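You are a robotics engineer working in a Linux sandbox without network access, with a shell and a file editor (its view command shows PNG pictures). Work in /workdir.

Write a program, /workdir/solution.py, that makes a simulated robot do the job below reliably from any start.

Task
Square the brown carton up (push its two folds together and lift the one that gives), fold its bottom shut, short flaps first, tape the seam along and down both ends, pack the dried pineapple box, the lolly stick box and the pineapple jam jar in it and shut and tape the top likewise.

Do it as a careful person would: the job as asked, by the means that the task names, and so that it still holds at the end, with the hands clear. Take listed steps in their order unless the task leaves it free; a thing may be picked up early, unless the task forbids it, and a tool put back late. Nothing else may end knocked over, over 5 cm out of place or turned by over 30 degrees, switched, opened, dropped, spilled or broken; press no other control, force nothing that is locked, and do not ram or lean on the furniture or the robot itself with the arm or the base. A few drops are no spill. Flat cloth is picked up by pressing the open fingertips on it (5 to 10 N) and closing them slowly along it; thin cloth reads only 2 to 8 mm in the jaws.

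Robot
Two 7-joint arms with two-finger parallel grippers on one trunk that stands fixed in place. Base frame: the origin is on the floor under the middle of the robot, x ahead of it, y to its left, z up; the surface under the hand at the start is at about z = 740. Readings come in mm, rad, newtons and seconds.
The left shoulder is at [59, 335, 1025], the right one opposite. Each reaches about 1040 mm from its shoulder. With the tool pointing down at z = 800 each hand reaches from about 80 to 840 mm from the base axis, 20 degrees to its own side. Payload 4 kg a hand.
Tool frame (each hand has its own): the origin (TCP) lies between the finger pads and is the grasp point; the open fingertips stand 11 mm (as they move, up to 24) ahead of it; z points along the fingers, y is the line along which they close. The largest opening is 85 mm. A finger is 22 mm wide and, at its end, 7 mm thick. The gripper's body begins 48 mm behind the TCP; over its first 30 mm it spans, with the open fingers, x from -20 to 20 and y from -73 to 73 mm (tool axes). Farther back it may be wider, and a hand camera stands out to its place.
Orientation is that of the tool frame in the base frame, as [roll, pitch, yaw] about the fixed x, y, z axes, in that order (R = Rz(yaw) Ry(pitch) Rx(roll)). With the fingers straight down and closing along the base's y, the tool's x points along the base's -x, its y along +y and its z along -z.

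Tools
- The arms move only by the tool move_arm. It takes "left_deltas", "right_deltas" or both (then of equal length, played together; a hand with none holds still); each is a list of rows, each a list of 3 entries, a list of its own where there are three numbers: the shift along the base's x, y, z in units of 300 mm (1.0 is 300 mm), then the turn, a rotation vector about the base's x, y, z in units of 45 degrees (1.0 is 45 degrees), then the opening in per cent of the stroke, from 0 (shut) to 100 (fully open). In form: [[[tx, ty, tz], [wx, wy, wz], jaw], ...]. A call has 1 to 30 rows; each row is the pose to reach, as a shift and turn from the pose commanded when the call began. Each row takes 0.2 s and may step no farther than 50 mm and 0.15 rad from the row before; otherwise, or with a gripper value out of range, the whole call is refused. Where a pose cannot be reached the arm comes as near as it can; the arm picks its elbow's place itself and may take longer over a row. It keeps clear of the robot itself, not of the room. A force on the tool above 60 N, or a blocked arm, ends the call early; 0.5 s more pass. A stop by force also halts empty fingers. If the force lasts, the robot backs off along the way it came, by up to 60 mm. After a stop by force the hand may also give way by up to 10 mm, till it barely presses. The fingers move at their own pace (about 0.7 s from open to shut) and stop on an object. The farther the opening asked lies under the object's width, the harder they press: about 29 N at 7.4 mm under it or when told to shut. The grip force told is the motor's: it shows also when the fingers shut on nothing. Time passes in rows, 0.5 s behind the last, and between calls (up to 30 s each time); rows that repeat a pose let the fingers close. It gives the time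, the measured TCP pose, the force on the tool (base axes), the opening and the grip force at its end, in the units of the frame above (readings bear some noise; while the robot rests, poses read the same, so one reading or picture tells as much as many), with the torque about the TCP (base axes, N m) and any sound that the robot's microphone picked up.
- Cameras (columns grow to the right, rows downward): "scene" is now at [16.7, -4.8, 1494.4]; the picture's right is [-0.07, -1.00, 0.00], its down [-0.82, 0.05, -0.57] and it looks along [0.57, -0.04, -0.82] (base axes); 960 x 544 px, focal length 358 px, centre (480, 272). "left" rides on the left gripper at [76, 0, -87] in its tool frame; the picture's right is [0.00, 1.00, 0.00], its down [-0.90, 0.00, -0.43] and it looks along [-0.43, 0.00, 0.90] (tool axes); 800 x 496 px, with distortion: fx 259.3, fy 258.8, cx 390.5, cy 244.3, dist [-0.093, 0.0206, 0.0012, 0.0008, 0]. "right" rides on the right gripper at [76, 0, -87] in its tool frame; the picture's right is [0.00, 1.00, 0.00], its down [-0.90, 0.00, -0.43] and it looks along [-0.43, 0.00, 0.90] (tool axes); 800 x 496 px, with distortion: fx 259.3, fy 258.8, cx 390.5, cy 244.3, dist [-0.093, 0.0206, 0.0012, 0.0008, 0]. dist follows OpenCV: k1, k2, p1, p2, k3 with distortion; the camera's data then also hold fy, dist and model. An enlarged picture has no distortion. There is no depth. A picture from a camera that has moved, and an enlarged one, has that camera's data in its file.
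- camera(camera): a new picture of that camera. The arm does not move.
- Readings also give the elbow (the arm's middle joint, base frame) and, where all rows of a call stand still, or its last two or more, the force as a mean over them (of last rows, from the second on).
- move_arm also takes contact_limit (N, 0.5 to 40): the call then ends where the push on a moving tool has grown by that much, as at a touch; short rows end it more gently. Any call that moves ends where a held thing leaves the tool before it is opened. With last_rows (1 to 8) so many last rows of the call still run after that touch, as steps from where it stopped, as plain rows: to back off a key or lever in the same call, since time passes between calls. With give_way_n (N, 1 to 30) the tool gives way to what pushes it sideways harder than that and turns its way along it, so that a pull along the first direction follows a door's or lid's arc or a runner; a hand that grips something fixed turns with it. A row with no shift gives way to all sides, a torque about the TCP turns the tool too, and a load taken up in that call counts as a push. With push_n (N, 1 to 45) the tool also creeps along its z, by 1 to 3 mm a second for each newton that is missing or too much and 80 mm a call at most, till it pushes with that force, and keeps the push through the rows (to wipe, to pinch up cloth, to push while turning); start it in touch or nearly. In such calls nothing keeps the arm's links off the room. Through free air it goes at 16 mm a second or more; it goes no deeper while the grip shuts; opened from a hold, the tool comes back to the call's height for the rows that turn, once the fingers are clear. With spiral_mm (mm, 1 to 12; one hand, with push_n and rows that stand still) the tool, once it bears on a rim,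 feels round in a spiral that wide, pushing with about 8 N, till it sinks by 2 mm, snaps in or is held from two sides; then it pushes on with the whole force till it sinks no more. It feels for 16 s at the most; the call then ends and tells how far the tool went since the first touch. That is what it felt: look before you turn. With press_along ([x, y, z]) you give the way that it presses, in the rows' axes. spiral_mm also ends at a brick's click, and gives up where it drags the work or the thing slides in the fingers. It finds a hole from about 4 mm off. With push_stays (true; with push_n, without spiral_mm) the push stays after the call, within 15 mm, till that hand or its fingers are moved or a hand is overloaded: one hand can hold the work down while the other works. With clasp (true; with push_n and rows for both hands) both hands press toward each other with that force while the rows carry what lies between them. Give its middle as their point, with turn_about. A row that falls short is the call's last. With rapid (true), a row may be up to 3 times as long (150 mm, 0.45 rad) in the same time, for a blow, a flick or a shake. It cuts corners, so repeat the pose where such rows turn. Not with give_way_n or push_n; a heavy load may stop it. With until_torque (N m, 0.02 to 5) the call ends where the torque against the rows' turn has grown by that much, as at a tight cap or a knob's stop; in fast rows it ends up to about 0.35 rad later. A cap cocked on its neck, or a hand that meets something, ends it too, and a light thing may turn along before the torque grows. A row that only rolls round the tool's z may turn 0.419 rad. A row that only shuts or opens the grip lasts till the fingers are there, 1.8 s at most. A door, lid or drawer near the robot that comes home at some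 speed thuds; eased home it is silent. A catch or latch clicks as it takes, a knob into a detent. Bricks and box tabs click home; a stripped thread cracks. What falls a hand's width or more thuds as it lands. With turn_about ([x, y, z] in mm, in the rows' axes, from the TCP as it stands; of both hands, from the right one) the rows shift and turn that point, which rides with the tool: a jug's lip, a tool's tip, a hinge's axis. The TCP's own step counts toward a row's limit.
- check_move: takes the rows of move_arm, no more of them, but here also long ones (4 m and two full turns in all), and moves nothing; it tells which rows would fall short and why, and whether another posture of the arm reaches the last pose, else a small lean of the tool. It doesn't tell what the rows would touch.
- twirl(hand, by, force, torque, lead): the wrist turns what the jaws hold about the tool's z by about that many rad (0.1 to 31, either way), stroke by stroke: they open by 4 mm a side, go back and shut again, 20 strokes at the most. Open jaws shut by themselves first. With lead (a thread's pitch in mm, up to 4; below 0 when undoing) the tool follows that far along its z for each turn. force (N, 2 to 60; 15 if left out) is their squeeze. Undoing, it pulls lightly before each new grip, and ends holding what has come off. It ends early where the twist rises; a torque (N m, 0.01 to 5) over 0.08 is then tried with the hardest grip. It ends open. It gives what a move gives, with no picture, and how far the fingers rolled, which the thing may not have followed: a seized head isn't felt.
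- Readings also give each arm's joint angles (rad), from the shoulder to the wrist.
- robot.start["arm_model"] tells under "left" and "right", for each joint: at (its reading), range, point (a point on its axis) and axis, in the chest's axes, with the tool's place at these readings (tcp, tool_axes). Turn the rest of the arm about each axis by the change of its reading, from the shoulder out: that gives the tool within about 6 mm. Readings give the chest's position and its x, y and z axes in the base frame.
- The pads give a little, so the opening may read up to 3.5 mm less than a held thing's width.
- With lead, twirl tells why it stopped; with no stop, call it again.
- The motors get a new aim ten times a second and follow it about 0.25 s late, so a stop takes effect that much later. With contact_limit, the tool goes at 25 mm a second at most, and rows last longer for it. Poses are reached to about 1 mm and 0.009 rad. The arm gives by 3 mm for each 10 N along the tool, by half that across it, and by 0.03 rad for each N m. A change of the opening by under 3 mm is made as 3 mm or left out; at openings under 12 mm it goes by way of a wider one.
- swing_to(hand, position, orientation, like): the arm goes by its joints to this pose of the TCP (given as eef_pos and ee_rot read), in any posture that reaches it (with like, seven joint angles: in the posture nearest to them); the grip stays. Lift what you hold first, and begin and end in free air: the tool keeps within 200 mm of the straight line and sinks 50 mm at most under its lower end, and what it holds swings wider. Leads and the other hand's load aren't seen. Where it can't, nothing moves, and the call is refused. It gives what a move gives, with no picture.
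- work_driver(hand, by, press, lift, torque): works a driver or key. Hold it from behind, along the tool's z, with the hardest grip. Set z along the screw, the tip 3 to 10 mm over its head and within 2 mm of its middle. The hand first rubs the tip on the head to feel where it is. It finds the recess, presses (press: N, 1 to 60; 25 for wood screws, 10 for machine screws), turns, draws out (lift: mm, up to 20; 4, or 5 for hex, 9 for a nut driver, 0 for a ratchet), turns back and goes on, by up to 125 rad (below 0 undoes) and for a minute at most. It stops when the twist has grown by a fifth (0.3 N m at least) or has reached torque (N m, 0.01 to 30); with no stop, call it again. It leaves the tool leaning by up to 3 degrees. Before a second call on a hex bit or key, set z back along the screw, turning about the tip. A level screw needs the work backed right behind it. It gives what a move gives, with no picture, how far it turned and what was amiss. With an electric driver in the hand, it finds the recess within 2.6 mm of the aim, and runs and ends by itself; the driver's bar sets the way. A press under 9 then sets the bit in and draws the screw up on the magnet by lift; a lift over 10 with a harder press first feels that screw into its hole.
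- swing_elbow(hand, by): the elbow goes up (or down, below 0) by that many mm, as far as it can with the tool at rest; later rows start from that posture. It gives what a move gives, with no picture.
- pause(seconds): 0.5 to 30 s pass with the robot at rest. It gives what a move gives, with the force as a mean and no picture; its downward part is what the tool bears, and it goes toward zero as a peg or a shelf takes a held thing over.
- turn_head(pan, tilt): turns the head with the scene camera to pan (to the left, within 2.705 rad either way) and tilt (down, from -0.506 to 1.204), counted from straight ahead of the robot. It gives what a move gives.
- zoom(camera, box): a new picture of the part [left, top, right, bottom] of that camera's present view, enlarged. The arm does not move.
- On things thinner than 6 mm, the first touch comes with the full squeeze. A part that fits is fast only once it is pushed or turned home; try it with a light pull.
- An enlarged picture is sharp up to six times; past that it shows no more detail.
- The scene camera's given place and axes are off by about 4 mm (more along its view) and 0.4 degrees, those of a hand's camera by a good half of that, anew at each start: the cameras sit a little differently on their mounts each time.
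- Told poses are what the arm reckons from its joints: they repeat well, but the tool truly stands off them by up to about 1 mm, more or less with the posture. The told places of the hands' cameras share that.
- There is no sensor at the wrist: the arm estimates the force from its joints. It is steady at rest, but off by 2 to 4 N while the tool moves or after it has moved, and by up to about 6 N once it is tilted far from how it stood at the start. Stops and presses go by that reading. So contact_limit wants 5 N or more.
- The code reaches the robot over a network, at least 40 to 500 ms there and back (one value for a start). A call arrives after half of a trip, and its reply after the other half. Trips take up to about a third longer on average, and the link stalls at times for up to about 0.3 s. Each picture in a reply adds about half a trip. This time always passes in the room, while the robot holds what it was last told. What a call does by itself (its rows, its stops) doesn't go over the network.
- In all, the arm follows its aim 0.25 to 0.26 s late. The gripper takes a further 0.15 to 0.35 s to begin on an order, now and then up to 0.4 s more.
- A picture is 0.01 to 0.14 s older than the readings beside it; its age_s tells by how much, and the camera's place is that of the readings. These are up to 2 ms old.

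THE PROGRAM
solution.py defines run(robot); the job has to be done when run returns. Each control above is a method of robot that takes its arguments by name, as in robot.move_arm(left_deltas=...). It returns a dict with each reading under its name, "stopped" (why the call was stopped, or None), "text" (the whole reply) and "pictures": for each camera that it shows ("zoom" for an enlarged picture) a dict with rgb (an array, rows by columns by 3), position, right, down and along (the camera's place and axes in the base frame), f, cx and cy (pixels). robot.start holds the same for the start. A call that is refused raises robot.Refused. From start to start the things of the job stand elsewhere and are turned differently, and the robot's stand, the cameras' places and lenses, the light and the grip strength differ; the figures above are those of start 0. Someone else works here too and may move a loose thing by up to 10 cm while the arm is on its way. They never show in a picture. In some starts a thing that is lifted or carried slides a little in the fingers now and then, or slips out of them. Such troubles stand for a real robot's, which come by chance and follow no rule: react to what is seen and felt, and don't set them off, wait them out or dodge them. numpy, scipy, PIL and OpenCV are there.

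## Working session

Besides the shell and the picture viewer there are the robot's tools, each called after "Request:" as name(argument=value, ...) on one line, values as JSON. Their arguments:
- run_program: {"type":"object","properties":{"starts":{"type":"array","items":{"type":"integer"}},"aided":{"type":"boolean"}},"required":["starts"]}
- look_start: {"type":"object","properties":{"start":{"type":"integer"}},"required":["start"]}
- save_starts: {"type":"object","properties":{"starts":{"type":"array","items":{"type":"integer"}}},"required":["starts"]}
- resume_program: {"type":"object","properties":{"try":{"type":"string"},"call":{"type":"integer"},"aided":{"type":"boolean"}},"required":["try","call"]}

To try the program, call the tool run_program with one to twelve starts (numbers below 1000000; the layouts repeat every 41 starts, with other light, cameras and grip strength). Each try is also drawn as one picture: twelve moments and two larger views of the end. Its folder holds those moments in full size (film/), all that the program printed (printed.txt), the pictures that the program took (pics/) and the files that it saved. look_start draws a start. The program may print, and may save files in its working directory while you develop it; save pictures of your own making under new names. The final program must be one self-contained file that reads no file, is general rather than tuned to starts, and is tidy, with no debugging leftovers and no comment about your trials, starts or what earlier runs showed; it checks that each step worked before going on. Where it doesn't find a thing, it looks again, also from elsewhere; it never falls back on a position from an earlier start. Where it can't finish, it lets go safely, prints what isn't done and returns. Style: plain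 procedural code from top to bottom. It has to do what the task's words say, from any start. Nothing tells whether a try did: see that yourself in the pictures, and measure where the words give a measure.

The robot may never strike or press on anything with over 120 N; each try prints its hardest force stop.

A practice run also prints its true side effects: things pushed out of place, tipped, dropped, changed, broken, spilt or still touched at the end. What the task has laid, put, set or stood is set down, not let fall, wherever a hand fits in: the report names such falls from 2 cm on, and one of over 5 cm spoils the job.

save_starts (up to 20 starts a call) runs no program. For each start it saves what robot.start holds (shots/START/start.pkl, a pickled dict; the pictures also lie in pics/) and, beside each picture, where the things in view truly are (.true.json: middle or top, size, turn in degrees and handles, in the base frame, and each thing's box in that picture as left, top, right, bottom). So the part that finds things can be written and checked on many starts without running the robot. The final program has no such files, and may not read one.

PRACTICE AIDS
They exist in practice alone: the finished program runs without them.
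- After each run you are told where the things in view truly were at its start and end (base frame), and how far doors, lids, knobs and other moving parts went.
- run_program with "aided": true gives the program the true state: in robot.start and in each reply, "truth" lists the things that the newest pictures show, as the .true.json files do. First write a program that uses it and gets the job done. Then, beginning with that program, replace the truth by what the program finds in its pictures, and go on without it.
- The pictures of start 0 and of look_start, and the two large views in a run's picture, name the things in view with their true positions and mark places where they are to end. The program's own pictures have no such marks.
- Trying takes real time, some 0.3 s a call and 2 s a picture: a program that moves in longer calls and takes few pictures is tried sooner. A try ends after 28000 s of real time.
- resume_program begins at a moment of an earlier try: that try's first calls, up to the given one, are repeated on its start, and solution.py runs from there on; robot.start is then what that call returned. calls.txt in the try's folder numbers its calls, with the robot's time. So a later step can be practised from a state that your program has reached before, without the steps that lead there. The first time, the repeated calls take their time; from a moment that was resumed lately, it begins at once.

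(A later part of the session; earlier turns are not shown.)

Request:
run_program(starts=[573,509,492], aided=true)

```text
start 573: the program ran to its end; ended at 1866 s after 792 calls; force stops 0; side effects: none; picture: runs/081_start573/film.png
truly, at the start (base frame, mm): brown carton middle [392.0, -122.0, 742.0], turned -51.0 degrees; dried pineapple box middle [513.0, 178.0, 764.0], turned 63.0 degrees; brown carton inside top [359.0, -148.0, 823.0], turned -51.0 degrees; lolly stick box middle [589.0, 140.0, 759.0], turned 63.0 degrees; pineapple jam jar middle [442.0, 214.0, 774.0], turned 63.0 degrees; brown carton back top flap middle [561.0, -191.0, 751.0], turned to 0.0 degrees (shut 90.0, open 0.0); brown carton back wall middle [491.0, -247.0, 751.0], turned to 178.0 degrees (shut 90.0, open 0.0); teal goods tray middle [518.0, 176.0, 745.0], turned 63.0 degrees; brown carton back bottom flap middle [422.0, -302.0, 751.0], turned to 0.0 degrees (shut 90.0, open 0.0); brown carton front top flap middle [461.0, -66.0, 742.0], turned to 0.0 degrees (shut 90.0, open 0.0); brown carton left top flap middle [439.0, -45.0, 748.0], turned to 0.0 degrees (shut 90.0, open 0.0); brown carton left wall middle [373.0, -98.0, 748.0], turned to 2.0 degrees (shut 90.0, open 0.0); carton leaflet middle [764.0, -257.0, 873.0], turned -77.0 degrees; brown carton front bottom flap middle [322.0, -177.0, 742.0], turned to 0.0 degrees (shut 90.0, open 0.0); brown carton left bottom flap middle [306.0, -151.0, 748.0], turned to 0.0 degrees (shut 90.0, open 0.0); red tape gun middle [432.0, -537.0, 769.0], turned 24.0 degrees
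truly, at the end (base frame, mm): brown carton middle [347.0, -208.0, 790.0], turned 89.0 degrees; dried pineapple box middle [431.0, -255.0, 767.0], turned -88.0 degrees; brown carton inside top [429.0, -208.0, 748.0], turned 89.0 degrees; lolly stick box middle [431.0, -159.0, 787.0], turned -88.0 degrees; pineapple jam jar middle [439.0, 212.0, 774.0], turned 72.0 degrees; brown carton left top flap middle [428.0, -317.0, 875.0], turned to 0.0 degrees (shut 90.0, open 0.0); brown carton back top flap middle [511.0, -203.0, 879.0], turned to 0.1 degrees (shut 90.0, open 0.0); brown carton left wall middle [428.0, -317.0, 790.0], turned to 87.7 degrees (shut 90.0, open 0.0); brown carton front top flap middle [348.0, -208.0, 879.0], turned to 0.6 degrees (shut 90.0, open 0.0); red tape gun middle [441.0, -599.0, 769.0], turned 0.0 degrees; brown carton left bottom flap middle [427.0, -276.0, 745.0], turned to 89.8 degrees (shut 90.0, open 0.0); brown carton back wall middle [511.0, -203.0, 790.0], turned to 92.3 degrees (shut 90.0, open 0.0); brown carton right top flap middle [430.0, -93.0, 875.0], turned to -0.0 degrees (shut 90.0, open 0.0); brown carton front bottom flap middle [388.0, -208.0, 742.0], turned to 90.1 degrees (shut 90.0, open 0.0); brown carton back bottom flap middle [470.0, -203.0, 742.0], turned to 90.1 degrees (shut 90.0, open 0.0)
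truly, parts that move: brown carton back top flap turns from 90 (shut) to 0 (open) degrees: 0 at the start, -1 to 3 on the way, 0.1 at the end; brown carton back wall turns from 90 (shut) to 0 (open) degrees: 178 at the start, 49.4 to 178 on the way, 92.3 at the end; brown carton back bottom flap turns from 90 (shut) to 0 (open) degrees: 0 at the start, 0 to 90.3 on the way, 90.1 at the end; brown carton front top flap turns from 90 (shut) to 0 (open) degrees: 0 at the start, -1.4 to 1.8 on the way, 0.6 at the end; brown carton left top flap turns from 90 (shut) to 0 (open) degrees: 0 at the start, 0 to 0 on the way, 0 at the end; brown carton left wall turns from 90 (shut) to 0 (open) degrees: 2 at the start, 2 to 130.6 on the way, 87.7 at the end; brown carton front bottom flap turns from 90 (shut) to 0 (open) degrees: 0 at the start, 0 to 90.4 on the way, 90.1 at the end; brown carton left bottom flap turns from 90 (shut) to 0 (open) degrees: 0 at the start, 0 to 94.9 on the way, 89.8 at the end
While trying to pack the dried pineapple box: stood on end on purpose
While trying to pack the dried pineapple box: the dried pineapple box stood on end and had to be laid down first
While trying to pack the dried pineapple box: stood on end on purpose
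The dried pineapple box stays as it has slipped into the carton.
While trying to pack the lolly stick box: stood on end on purpose
While trying to pack the lolly stick box: the lolly stick box stood on end and had to be laid down first
While trying to pack the lolly stick box: stood on end on purpose
While trying to pack the lolly stick box: the lolly stick box stood on end and had to be laid down first
While trying to pack the lolly stick box: stood on end on purpose
While trying to pack the lolly stick box: the lolly stick box stood on end and had to be laid down first
While trying to pack the pineapple jam jar: the pineapple jam jar does not go in
While trying to pack the pineapple jam jar: the pineapple jam jar does not go in
While trying to pack the pineapple jam jar: the pineapple jam jar does not go in
While trying to pack the pineapple jam jar: the pineapple jam jar does not go in
While trying to pack the pineapple jam jar: the pineapple jam jar does not go in
While trying to pack the pineapple jam jar: the pineapple jam jar does not go in
While trying to pack the pineapple jam jar: the pineapple jam jar does not go in
While trying to pack the pineapple jam jar: the pineapple jam jar does not go in
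The pineapple jam jar stays as it has slipped into the carton.
== end 792 1865.7 C[ 429.  -205.5  790. ] y89 t90 p88 bb90 fb90 lb90 rb90

start 509: the program ran to its end; ended at 3095 s after 1311 calls; force stops 0; side effects: order sticks on the floor; order sticks was dropped, not set down; picture: runs/081_start509/film.png
truly, at the start (base frame, mm): brown carton middle [389.0, -179.0, 742.0], turned -87.0 degrees; dried pineapple box middle [337.0, 103.0, 764.0], turned -7.0 degrees; brown carton inside top [347.0, -181.0, 823.0], turned -87.0 degrees; lolly stick box middle [326.0, 18.0, 759.0], turned -7.0 degrees; pineapple jam jar middle [348.0, 182.0, 774.0], turned -7.0 degrees; teal goods tray middle [337.0, 98.0, 745.0], turned -7.0 degrees; brown carton back top flap middle [486.0, -334.0, 751.0], turned to 0.0 degrees (shut 90.0, open 0.0); brown carton back wall middle [397.0, -339.0, 751.0], turned to 178.0 degrees (shut 90.0, open 0.0); brown carton front top flap middle [478.0, -175.0, 742.0], turned to 0.0 degrees (shut 90.0, open 0.0); brown carton left top flap middle [473.0, -145.0, 748.0], turned to 0.0 degrees (shut 90.0, open 0.0); brown carton left wall middle [388.0, -149.0, 748.0], turned to 2.0 degrees (shut 90.0, open 0.0); brown carton back bottom flap middle [308.0, -343.0, 751.0], turned to 0.0 degrees (shut 90.0, open 0.0); carton leaflet middle [759.0, -279.0, 873.0], turned -94.0 degrees; brown carton front bottom flap middle [301.0, -183.0, 742.0], turned to 0.0 degrees (shut 90.0, open 0.0); brown carton left bottom flap middle [303.0, -153.0, 748.0], turned to 0.0 degrees (shut 90.0, open 0.0); red tape gun middle [442.0, -532.0, 769.0], turned 8.0 degrees
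truly, at the end (base frame, mm): brown carton middle [347.0, -230.0, 790.0], turned 90.0 degrees; dried pineapple box middle [441.0, -277.0, 767.0], turned -89.0 degrees; brown carton inside top [428.0, -231.0, 748.0], turned 90.0 degrees; pineapple jam jar middle [344.0, 189.0, 774.0], turned 46.0 degrees; brown carton left top flap middle [428.0, -340.0, 875.0], turned to 0.0 degrees (shut 90.0, open 0.0); brown carton back top flap middle [510.0, -226.0, 879.0], turned to -0.2 degrees (shut 90.0, open 0.0); brown carton front top flap middle [347.0, -230.0, 879.0], turned to 1.0 degrees (shut 90.0, open 0.0); brown carton left wall middle [428.0, -340.0, 790.0], turned to 88.1 degrees (shut 90.0, open 0.0); red tape gun middle [445.0, -620.0, 769.0], turned 0.0 degrees; brown carton left bottom flap middle [427.0, -299.0, 745.0], turned to 89.8 degrees (shut 90.0, open 0.0); brown carton back wall middle [510.0, -226.0, 790.0], turned to 91.9 degrees (shut 90.0, open 0.0); brown carton right top flap middle [429.0, -116.0, 875.0], turned to -0.0 degrees (shut 90.0, open 0.0); brown carton front bottom flap middle [387.0, -231.0, 742.0], turned to 90.1 degrees (shut 90.0, open 0.0); brown carton back bottom flap middle [470.0, -226.0, 742.0], turned to 90.1 degrees (shut 90.0, open 0.0)
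truly, parts that move: brown carton back top flap turns from 90 (shut) to 0 (open) degrees: 0 at the start, -1.2 to 2.7 on the way, -0.2 at the end; brown carton back wall turns from 90 (shut) to 0 (open) degrees: 178 at the start, 50.7 to 178 on the way, 91.9 at the end; brown carton front top flap turns from 90 (shut) to 0 (open) degrees: 0 at the start, -1.4 to 1.9 on the way, 1 at the end; brown carton left top flap turns from 90 (shut) to 0 (open) degrees: 0 at the start, 0 to 0 on the way, 0 at the end; brown carton left wall turns from 90 (shut) to 0 (open) degrees: 2 at the start, 2 to 129.3 on the way, 88.1 at the end; brown carton back bottom flap turns from 90 (shut) to 0 (open) degrees: 0 at the start, 0 to 90.3 on the way, 90.1 at the end; brown carton front bottom flap turns from 90 (shut) to 0 (open) degrees: 0 at the start, 0 to 90.4 on the way, 90.1 at the end; brown carton left bottom flap turns from 90 (shut) to 0 (open) degrees: 0 at the start, 0 to 93.6 on the way, 89.8 at the end
le box is not to be found
While trying to pack the dried pineapple box: the dried pineapple box is not to be found
While trying to pack the dried pineapple box: the dried pineapple box is not to be found
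While trying to pack the dried pineapple box: the dried pineapple box is not to be found
While trying to pack the dried pineapple box: the dried pineapple box is not to be found
While trying to pack the dried pineapple box: stopped in row 26 (left hand): the arm was blocked (hand on something outside)
While trying to pack the lolly stick box: out of reach
While trying to pack the lolly stick box: the lolly stick box is not to be found
While trying to pack the lolly stick box: the lolly stick box is not to be found
While trying to pack the lolly stick box: the lolly stick box is not to be found
While trying to pack the lolly stick box: the lolly stick box is not to be found
While trying to pack the lolly stick box: the lolly stick box is not to be found
While trying to pack the lolly stick box: the lolly stick box is not to be found
While trying to pack the lolly stick box: the lolly stick box is not to be found
While trying to pack the lolly stick box: the lolly stick box is not to be found
While trying to pack the lolly stick box: the lolly stick box is not to be found
While trying to pack the lolly stick box: the lolly stick box is not to be found
While trying to pack the lolly stick box: the lolly stick box is not to be found
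While trying to pack the pineapple jam jar: the pineapple jam jar does not go in
While trying to pack the pineapple jam jar: the pineapple jam jar does not go in
While trying to pack the pineapple jam jar: the pineapple jam jar does not go in
While trying to pack the pineapple jam jar: the pineapple jam jar does not go in
While trying to pack the pineapple jam jar: the pineapple jam jar does not go in
While trying to pack the pineapple jam jar: the pineapple jam jar does not go in
While trying to pack the pineapple jam jar: the pineapple jam jar does not go in
While trying to pack the pineapple jam jar: the pineapple jam jar does not go in
While trying to pack the pineapple jam jar: the pineapple jam jar does not go in
While trying to pack the pineapple jam jar: the pineapple jam jar does not go in
While trying to pack the pineapple jam jar: the pineapple jam jar does not go in
While trying to pack the pineapple jam jar: the pineapple jam jar does not go in
== end 1311 3094.9 C[ 428.5 -228.   790. ] y90 t90 p88 bb90 fb90 lb90 rb90

start 492: the program ran to its end; ended at 2174 s after 1021 calls; force stops 0; side effects: order dried on the floor; order sticks on the floor; order dried was dropped, not set down; order sticks was dropped, not set down; picture: runs/081_start492/film.png
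truly, at the start (base frame, mm): brown carton middle [475.0, -175.0, 742.0], turned -84.0 degrees; dried pineapple box middle [589.0, 125.0, 764.0], turned -166.0 degrees; brown carton inside top [433.0, -179.0, 823.0], turned -84.0 degrees; lolly stick box middle [569.0, 207.0, 759.0], turned -166.0 degrees; pineapple jam jar middle [608.0, 47.0, 774.0], turned -166.0 degrees; brown carton back wall middle [492.0, -334.0, 751.0], turned to 178.0 degrees (shut 90.0, open 0.0); brown carton left wall middle [472.0, -145.0, 748.0], turned to 2.0 degrees (shut 90.0, open 0.0); brown carton back bottom flap middle [404.0, -343.0, 751.0], turned to 0.0 degrees (shut 90.0, open 0.0); brown carton back top flap middle [580.0, -324.0, 751.0], turned to 0.0 degrees (shut 90.0, open 0.0); teal goods tray middle [588.0, 130.0, 745.0], turned -166.0 degrees; brown carton front bottom flap middle [387.0, -184.0, 742.0], turned to 0.0 degrees (shut 90.0, open 0.0); brown carton front top flap middle [564.0, -165.0, 742.0], turned to 0.0 degrees (shut 90.0, open 0.0); brown carton left bottom flap middle [388.0, -154.0, 748.0], turned to 0.0 degrees (shut 90.0, open 0.0); brown carton left top flap middle [557.0, -136.0, 748.0], turned to 0.0 degrees (shut 90.0, open 0.0); red tape gun middle [455.0, -505.0, 769.0], turned -9.0 degrees; carton leaflet middle [815.0, -288.0, 873.0], turned -99.0 degrees
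truly, at the end (base frame, mm): brown carton middle [347.0, -202.0, 790.0], turned 90.0 degrees; dried pineapple box middle [214.0, 712.0, 26.0], turned -62.0 degrees; brown carton inside top [428.0, -201.0, 748.0], turned 90.0 degrees; lolly stick box middle [662.0, 640.0, 15.0], turned 7.0 degrees; pineapple jam jar middle [431.0, -269.0, 777.0], turned 179.0 degrees; brown carton left top flap middle [429.0, -312.0, 875.0], turned to 1.1 degrees (shut 90.0, open 0.0); brown carton back top flap middle [510.0, -199.0, 879.0], turned to 0.9 degrees (shut 90.0, open 0.0); brown carton left wall middle [429.0, -312.0, 790.0], turned to 89.3 degrees (shut 90.0, open 0.0); brown carton front top flap middle [347.0, -202.0, 879.0], turned to 0.4 degrees (shut 90.0, open 0.0); red tape gun middle [441.0, -601.0, 769.0], turned 0.0 degrees; brown carton left bottom flap middle [429.0, -272.0, 746.0], turned to 89.9 degrees (shut 90.0, open 0.0); brown carton back wall middle [510.0, -199.0, 790.0], turned to 90.7 degrees (shut 90.0, open 0.0); brown carton right top flap middle [428.0, -89.0, 875.0], turned to 0.6 degrees (shut 90.0, open 0.0); brown carton back bottom flap middle [470.0, -199.0, 742.0], turned to 90.2 degrees (shut 90.0, open 0.0); brown carton front bottom flap middle [387.0, -202.0, 742.0], turned to 90.2 degrees (shut 90.0, open 0.0)
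truly, parts that move: brown carton back wall turns from 90 (shut) to 0 (open) degrees: 178 at the start, 49.6 to 178 on the way, 90.7 at the end; brown carton left wall turns from 90 (shut) to 0 (open) degrees: 2 at the start, 2 to 130.4 on the way, 89.3 at the end; brown carton back bottom flap turns from 90 (shut) to 0 (open) degrees: 0 at the start, 0 to 90.3 on the way, 90.2 at the end; brown carton back top flap turns from 90 (shut) to 0 (open) degrees: 0 at the start, -3.1 to 3.2 on the way, 0.9 at the end; brown carton front bottom flap turns from 90 (shut) to 0 (open) degrees: 0 at the start, 0 to 90.5 on the way, 90.2 at the end; brown carton front top flap turns from 90 (shut) to 0 (open) degrees: 0 at the start, -1.7 to 13.5 on the way, 0.4 at the end; brown carton left bottom flap turns from 90 (shut) to 0 (open) degrees: 0 at the start, 0 to 94.2 on the way, 89.9 at the end; brown carton left top flap turns from 90 (shut) to 0 (open) degrees: 0 at the start, 0 to 1.2 on the way, 1.1 at the end
While trying to tape the bottom to the other end: stopped in row 8 (right hand): the held thing left the tool
While trying to pack the dried pineapple box: out of reach
While trying to pack the dried pineapple box: the dried pineapple box is not to be found
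While trying to pack the dried pineapple box: the dried pineapple box is not to be found
While trying to pack the dried pineapple box: the dried pineapple box is not to be found
While trying to pack the dried pineapple box: the dried pineapple box is not to be found
While trying to pack the dried pineapple box: the dried pineapple box is not to be found
While trying to pack the dried pineapple box: the dried pineapple box is not to be found
While trying to pack the dried pineapple box: the dried pineapple box is not to be found
While trying to pack the dried pineapple box: the dried pineapple box is not to be found
While trying to pack the dried pineapple box: the dried pineapple box is not to be found
While trying to pack the dried pineapple box: the dried pineapple box is not to be found
While trying to pack the dried pineapple box: the dried pineapple box is not to be found
While trying to pack the lolly stick box: out of reach
While trying to pack the lolly stick box: the lolly stick box is not to be found
While trying to pack the lolly stick box: the lolly stick box is not to be found
While trying to pack the lolly stick box: the lolly stick box is not to be found
While trying to pack the lolly stick box: the lolly stick box is not to be found
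While trying to pack the lolly stick box: the lolly stick box is not to be found
While trying to pack the lolly stick box: the lolly stick box is not to be found
While trying to pack the lolly stick box: the lolly stick box is not to be found
While trying to pack the lolly stick box: the lolly stick box is not to be found
While trying to pack the lolly stick box: the lolly stick box is not to be found
While trying to pack the lolly stick box: the lolly stick box is not to be found
While trying to pack the lolly stick box: the lolly stick box is not to be found
== end 1021 2174.2 C[ 428.5 -200.5  790. ] y90 t90 p89 bb90 fb90 lb90 rb90
```

```bash
cd /workdir && cp final_v3.py solution.py
F='s/ q\[[^]]*\]//g; s/C\[[^|]*\|/|/; s/While trying to pack the//; s/  +/ /g'
echo == 573; grep "SPOT\|!!\|DROP\|PACKED\|FAILED" runs/081_start573/log.txt | sed -E "$F" | cut -c1-150
for s in 509 492; do echo == $s; grep -B2 -A1 "^!!.*\(out of reach\|blocked\)" runs/081_start$s/log.txt | sed -E "$F" | cut -c1-170; done; grep "SPOT\|!!\|DROP\|PACKED\|FAILED" runs/081_start509/log.txt | sed -E "$F" | cut -c1-150 | head -14; grep -n "^def lay_box\|^def take_good" solution.py src/c_job.py
```

```text
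== 573
244 DROP far dri[600 -30 800]y-132t90 lol[589 140 759]y63t0 pin[442 214 774]y63t0
!! 244 dried pineapple box: stood on end on purpose
265 SPOT [598.9 -29.6 798.3] -40 88 true [600 -30 800]y-132t90 lol[589 140 759]y63t0 pin[442 214 774]y63t0
!! 273 dried pineapple box: the dried pineapple box stood on end and had to be laid down first
292 SPOT [513.9 175.4 762.6] -116 0 true [514 176 764]y-116t180 lol[589 140 759]y63t0 pin[442 213 774]y63t0
304 DROP in dri[ 431 -255 767]y-88t180 lol[589 140 759]y63t0 pin[442 213 774]y63t0
!! 304 dried pineapple box: stood on end on purpose
324 SPOT [ 430.2 -254.4 768.6] -89 1 true [431 -255 767]y-88t180 lol[589 140 759]y63t0 pin[442 213 774]y63t0
!! 324 The dried pineapple box stays as it has slipped into the carton.
PACKED dried pineapple box dri[ 431 -255 767]y-88t180 lol[589 140 759]y63t0 pin[442 213 774]y63t0
341 DROP home dri[ 431 -255 767]y-88t180 lol[588 137 806]y-24t90 pin[442 213 774]y63t0
!! 341 lolly stick box: stood on end on purpose
360 SPOT [588.9 136.1 807.4] -80 90 true [588 137 806]y-24t90 pin[442 213 774]y63t0
!! 367 lolly stick box: the lolly stick box stood on end and had to be laid down first
385 SPOT [586.4 138.9 761.6] -116 1 true [588 139 759]y-116t180 pin[442 213 774]y63t0
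397 DROP side dri[ 431 -255 767]y-88t180 lol[490 -57 802]y-95t90 pin[442 213 774]y63t0
!! 397 lolly stick box: stood on end on purpose
416 SPOT [490. -56.2 803.4] -95 91 true [490 -57 802]y-95t90 pin[442 213 774]y63t0
!! 424 lolly stick box: the lolly stick box stood on end and had to be laid down first
442 SPOT [587.1 137.8 761.2] -116 0 true [588 137 759]y64t0 pin[442 213 774]y63t0
454 DROP in dri[ 431 -255 767]y-88t180 lol[ 429 -184 809]y92t80 pin[442 213 774]y63t0
!! 454 lolly stick box: stood on end on purpose
473 SPOT [ 428.1 -194.7 807.9] -90 90 true [429 -184 809]y92t80 pin[442 213 774]y63t0
!! 481 lolly stick box: the lolly stick box stood on end and had to be laid down first
500 SPOT [589.7 139.3 760.4] -117 1 true [590 139 759]y-116t180 pin[442 213 774]y63t0
PACKED lolly stick box dri[ 431 -254 768]y-88t177 lol[ 431 -163 788]y-89t155 pin[442 213 774]y63t0
!! 528 pineapple jam jar: the pineapple jam jar does not go in
550 SPOT [441.4 211.8 771. ] 82 0 true [440 213 774]y63t0
!! 559 pineapple jam jar: the pineapple jam jar does not go in
581 SPOT [449.8 213. 769. ] 27 90 true [440 211 774]y64t0
!! 595 pineapple jam jar: the pineapple jam jar does not go in
618 SPOT [442.7 226.7 769. ] -78 90 true [443 226 774]y120t0
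!! 635 pineapple jam jar: the pineapple jam jar does not go in
657 SPOT [452.9 215.3 769. ] 0 90 true [440 212 774]y-81t0
!! 671 pineapple jam jar: the pineapple jam jar does not go in
694 SPOT [442.4 221.9 771. ] 82 0 true [441 224 774]y0t0
!! 703 pineapple jam jar: the pineapple jam jar does not go in
725 SPOT [444.9 204.7 769. ] 12 90 true [439 211 774]y0t0
!! 739 pineapple jam jar: the pineapple jam jar does not go in
761 SPOT [445.7 232.2 771. ] 82 0 true [444 234 774]y71t0
!! 770 pineapple jam jar: the pineapple jam jar does not go in
792 SPOT [ 433.6 -265.8 793.1] -88 90 true [439 212 774]y72t0
!! 792 The pineapple jam jar stays as it has slipped into the carton.
PACKED pineapple jam jar dri[ 431 -255 767]y-88t180 lol[ 431 -159 787]y-88t156 pin[439 212 774]y72t0
!! 792 == end 792 1865.7 C[ 429. -205.5 790. ] y89 t90 p88 bb90 fb90 lb90 rb90
== 509
577 t1350 move_ reach_round:1421 |l [628 -398 968] F[-1 -2 2] o68.0/0
578 t1359 move_ reach_round:1422 |l [662 -431 838] F[-1 -2 3] o68.0/0 the left wrist leant on something, up to 49 N hardest press of base, trunk or arm so far: 46 N stopp
!! 578 dried pineapple box: stopped in row 26 (left hand): the arm was blocked (hand on something outside)
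579 t1360 move_ let_go:1567 |r [441 -446 1103] F[1 0 -3] o85.1/0 hardest press of base, trunk or arm so far: 46 N
--
591 t1398 move_ take_good:1723 |l [322 38 1053] F[-1 -1 -1] o44.4/12 hardest press of base, trunk or arm so far: 46 N
592 t1402 move_ take_good:1724 |l [324 39 1006] F[-2 0 0] o44.4/12 left hand out of reach, approached as far as the arm can: row 6 (row 6: joint 4, 7 at its end (1 is at 
!! 592 lolly stick box: out of reach
593 t1403 move_ let_go:1567 |r [439 -446 1103] F[0 0 -2] o85.1/0 hardest press of base, trunk or arm so far: 46 N
== 492
299 t775 move_ take_good:1717 |l [629 135 784] F[0 2 0] o50.7/24
300 t778 move_ take_good:1718 |l [628 135 947] F[1 1 -2] o50.7/24 left hand out of reach, approached as far as the arm can: row 9 (row 9: joint 6 at its end (1 is at the 
!! 300 dried pineapple box: out of reach
301 t779 move_ let_go:1567 |r [440 -446 1102] F[1 1 0] o60.3/0
--
653 t1455 move_ take_good:1717 |l [611 217 780] F[2 1 0] o43.9/24
654 t1458 move_ take_good:1718 |l [610 217 1004] F[0 2 -1] o43.9/24 left hand out of reach, approached as far as the arm can: row 12 (row 12: joint 6 at its end (1 is at 
!! 654 lolly stick box: out of reach
655 t1460 move_ let_go:1567 |r [440 -446 1103] F[1 1 1] o85.3/0
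249 DROP far dri[601 -49 800]y58t90 lol[326 18 759]y-7t0 pin[348 182 774]y-7t0
!! 249 dried pineapple box: stood on end on purpose
270 SPOT [600.9 -48.6 799.1] -40 89 true [601 -49 800]y58t90 lol[326 18 759]y-7t0 pin[348 182 774]y-7t0
!! 278 dried pineapple box: the dried pineapple box stood on end and had to be laid down first
297 SPOT [336.8 106.6 760. ] -7 3 true [337 103 764]y-8t0 lol[326 18 759]y-7t0 pin[347 182 774]y-7t0
309 DROP in dri[ 442 -277 767]y-90t0 lol[326 18 759]y-7t0 pin[347 182 774]y-7t0
!! 309 dried pineapple box: stood on end on purpose
!! 342 dried pineapple box: the dried pineapple box is not to be found
!! 373 dried pineapple box: the dried pineapple box is not to be found
!! 404 dried pineapple box: the dried pineapple box is not to be found
!! 435 dried pineapple box: the dried pineapple box is not to be found
!! 466 dried pineapple box: the dried pineapple box is not to be found
!! 497 dried pineapple box: the dried pineapple box is not to be found
!! 528 dried pineapple box: the dried pineapple box is not to be found
solution.py:1414:def take_good(name, centre, yaw, tilt):
src/c_job.py:623:def take_good(name, centre, yaw, tilt):
src/c_job.py:648:def lay_box(name, centre, yaw):
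```

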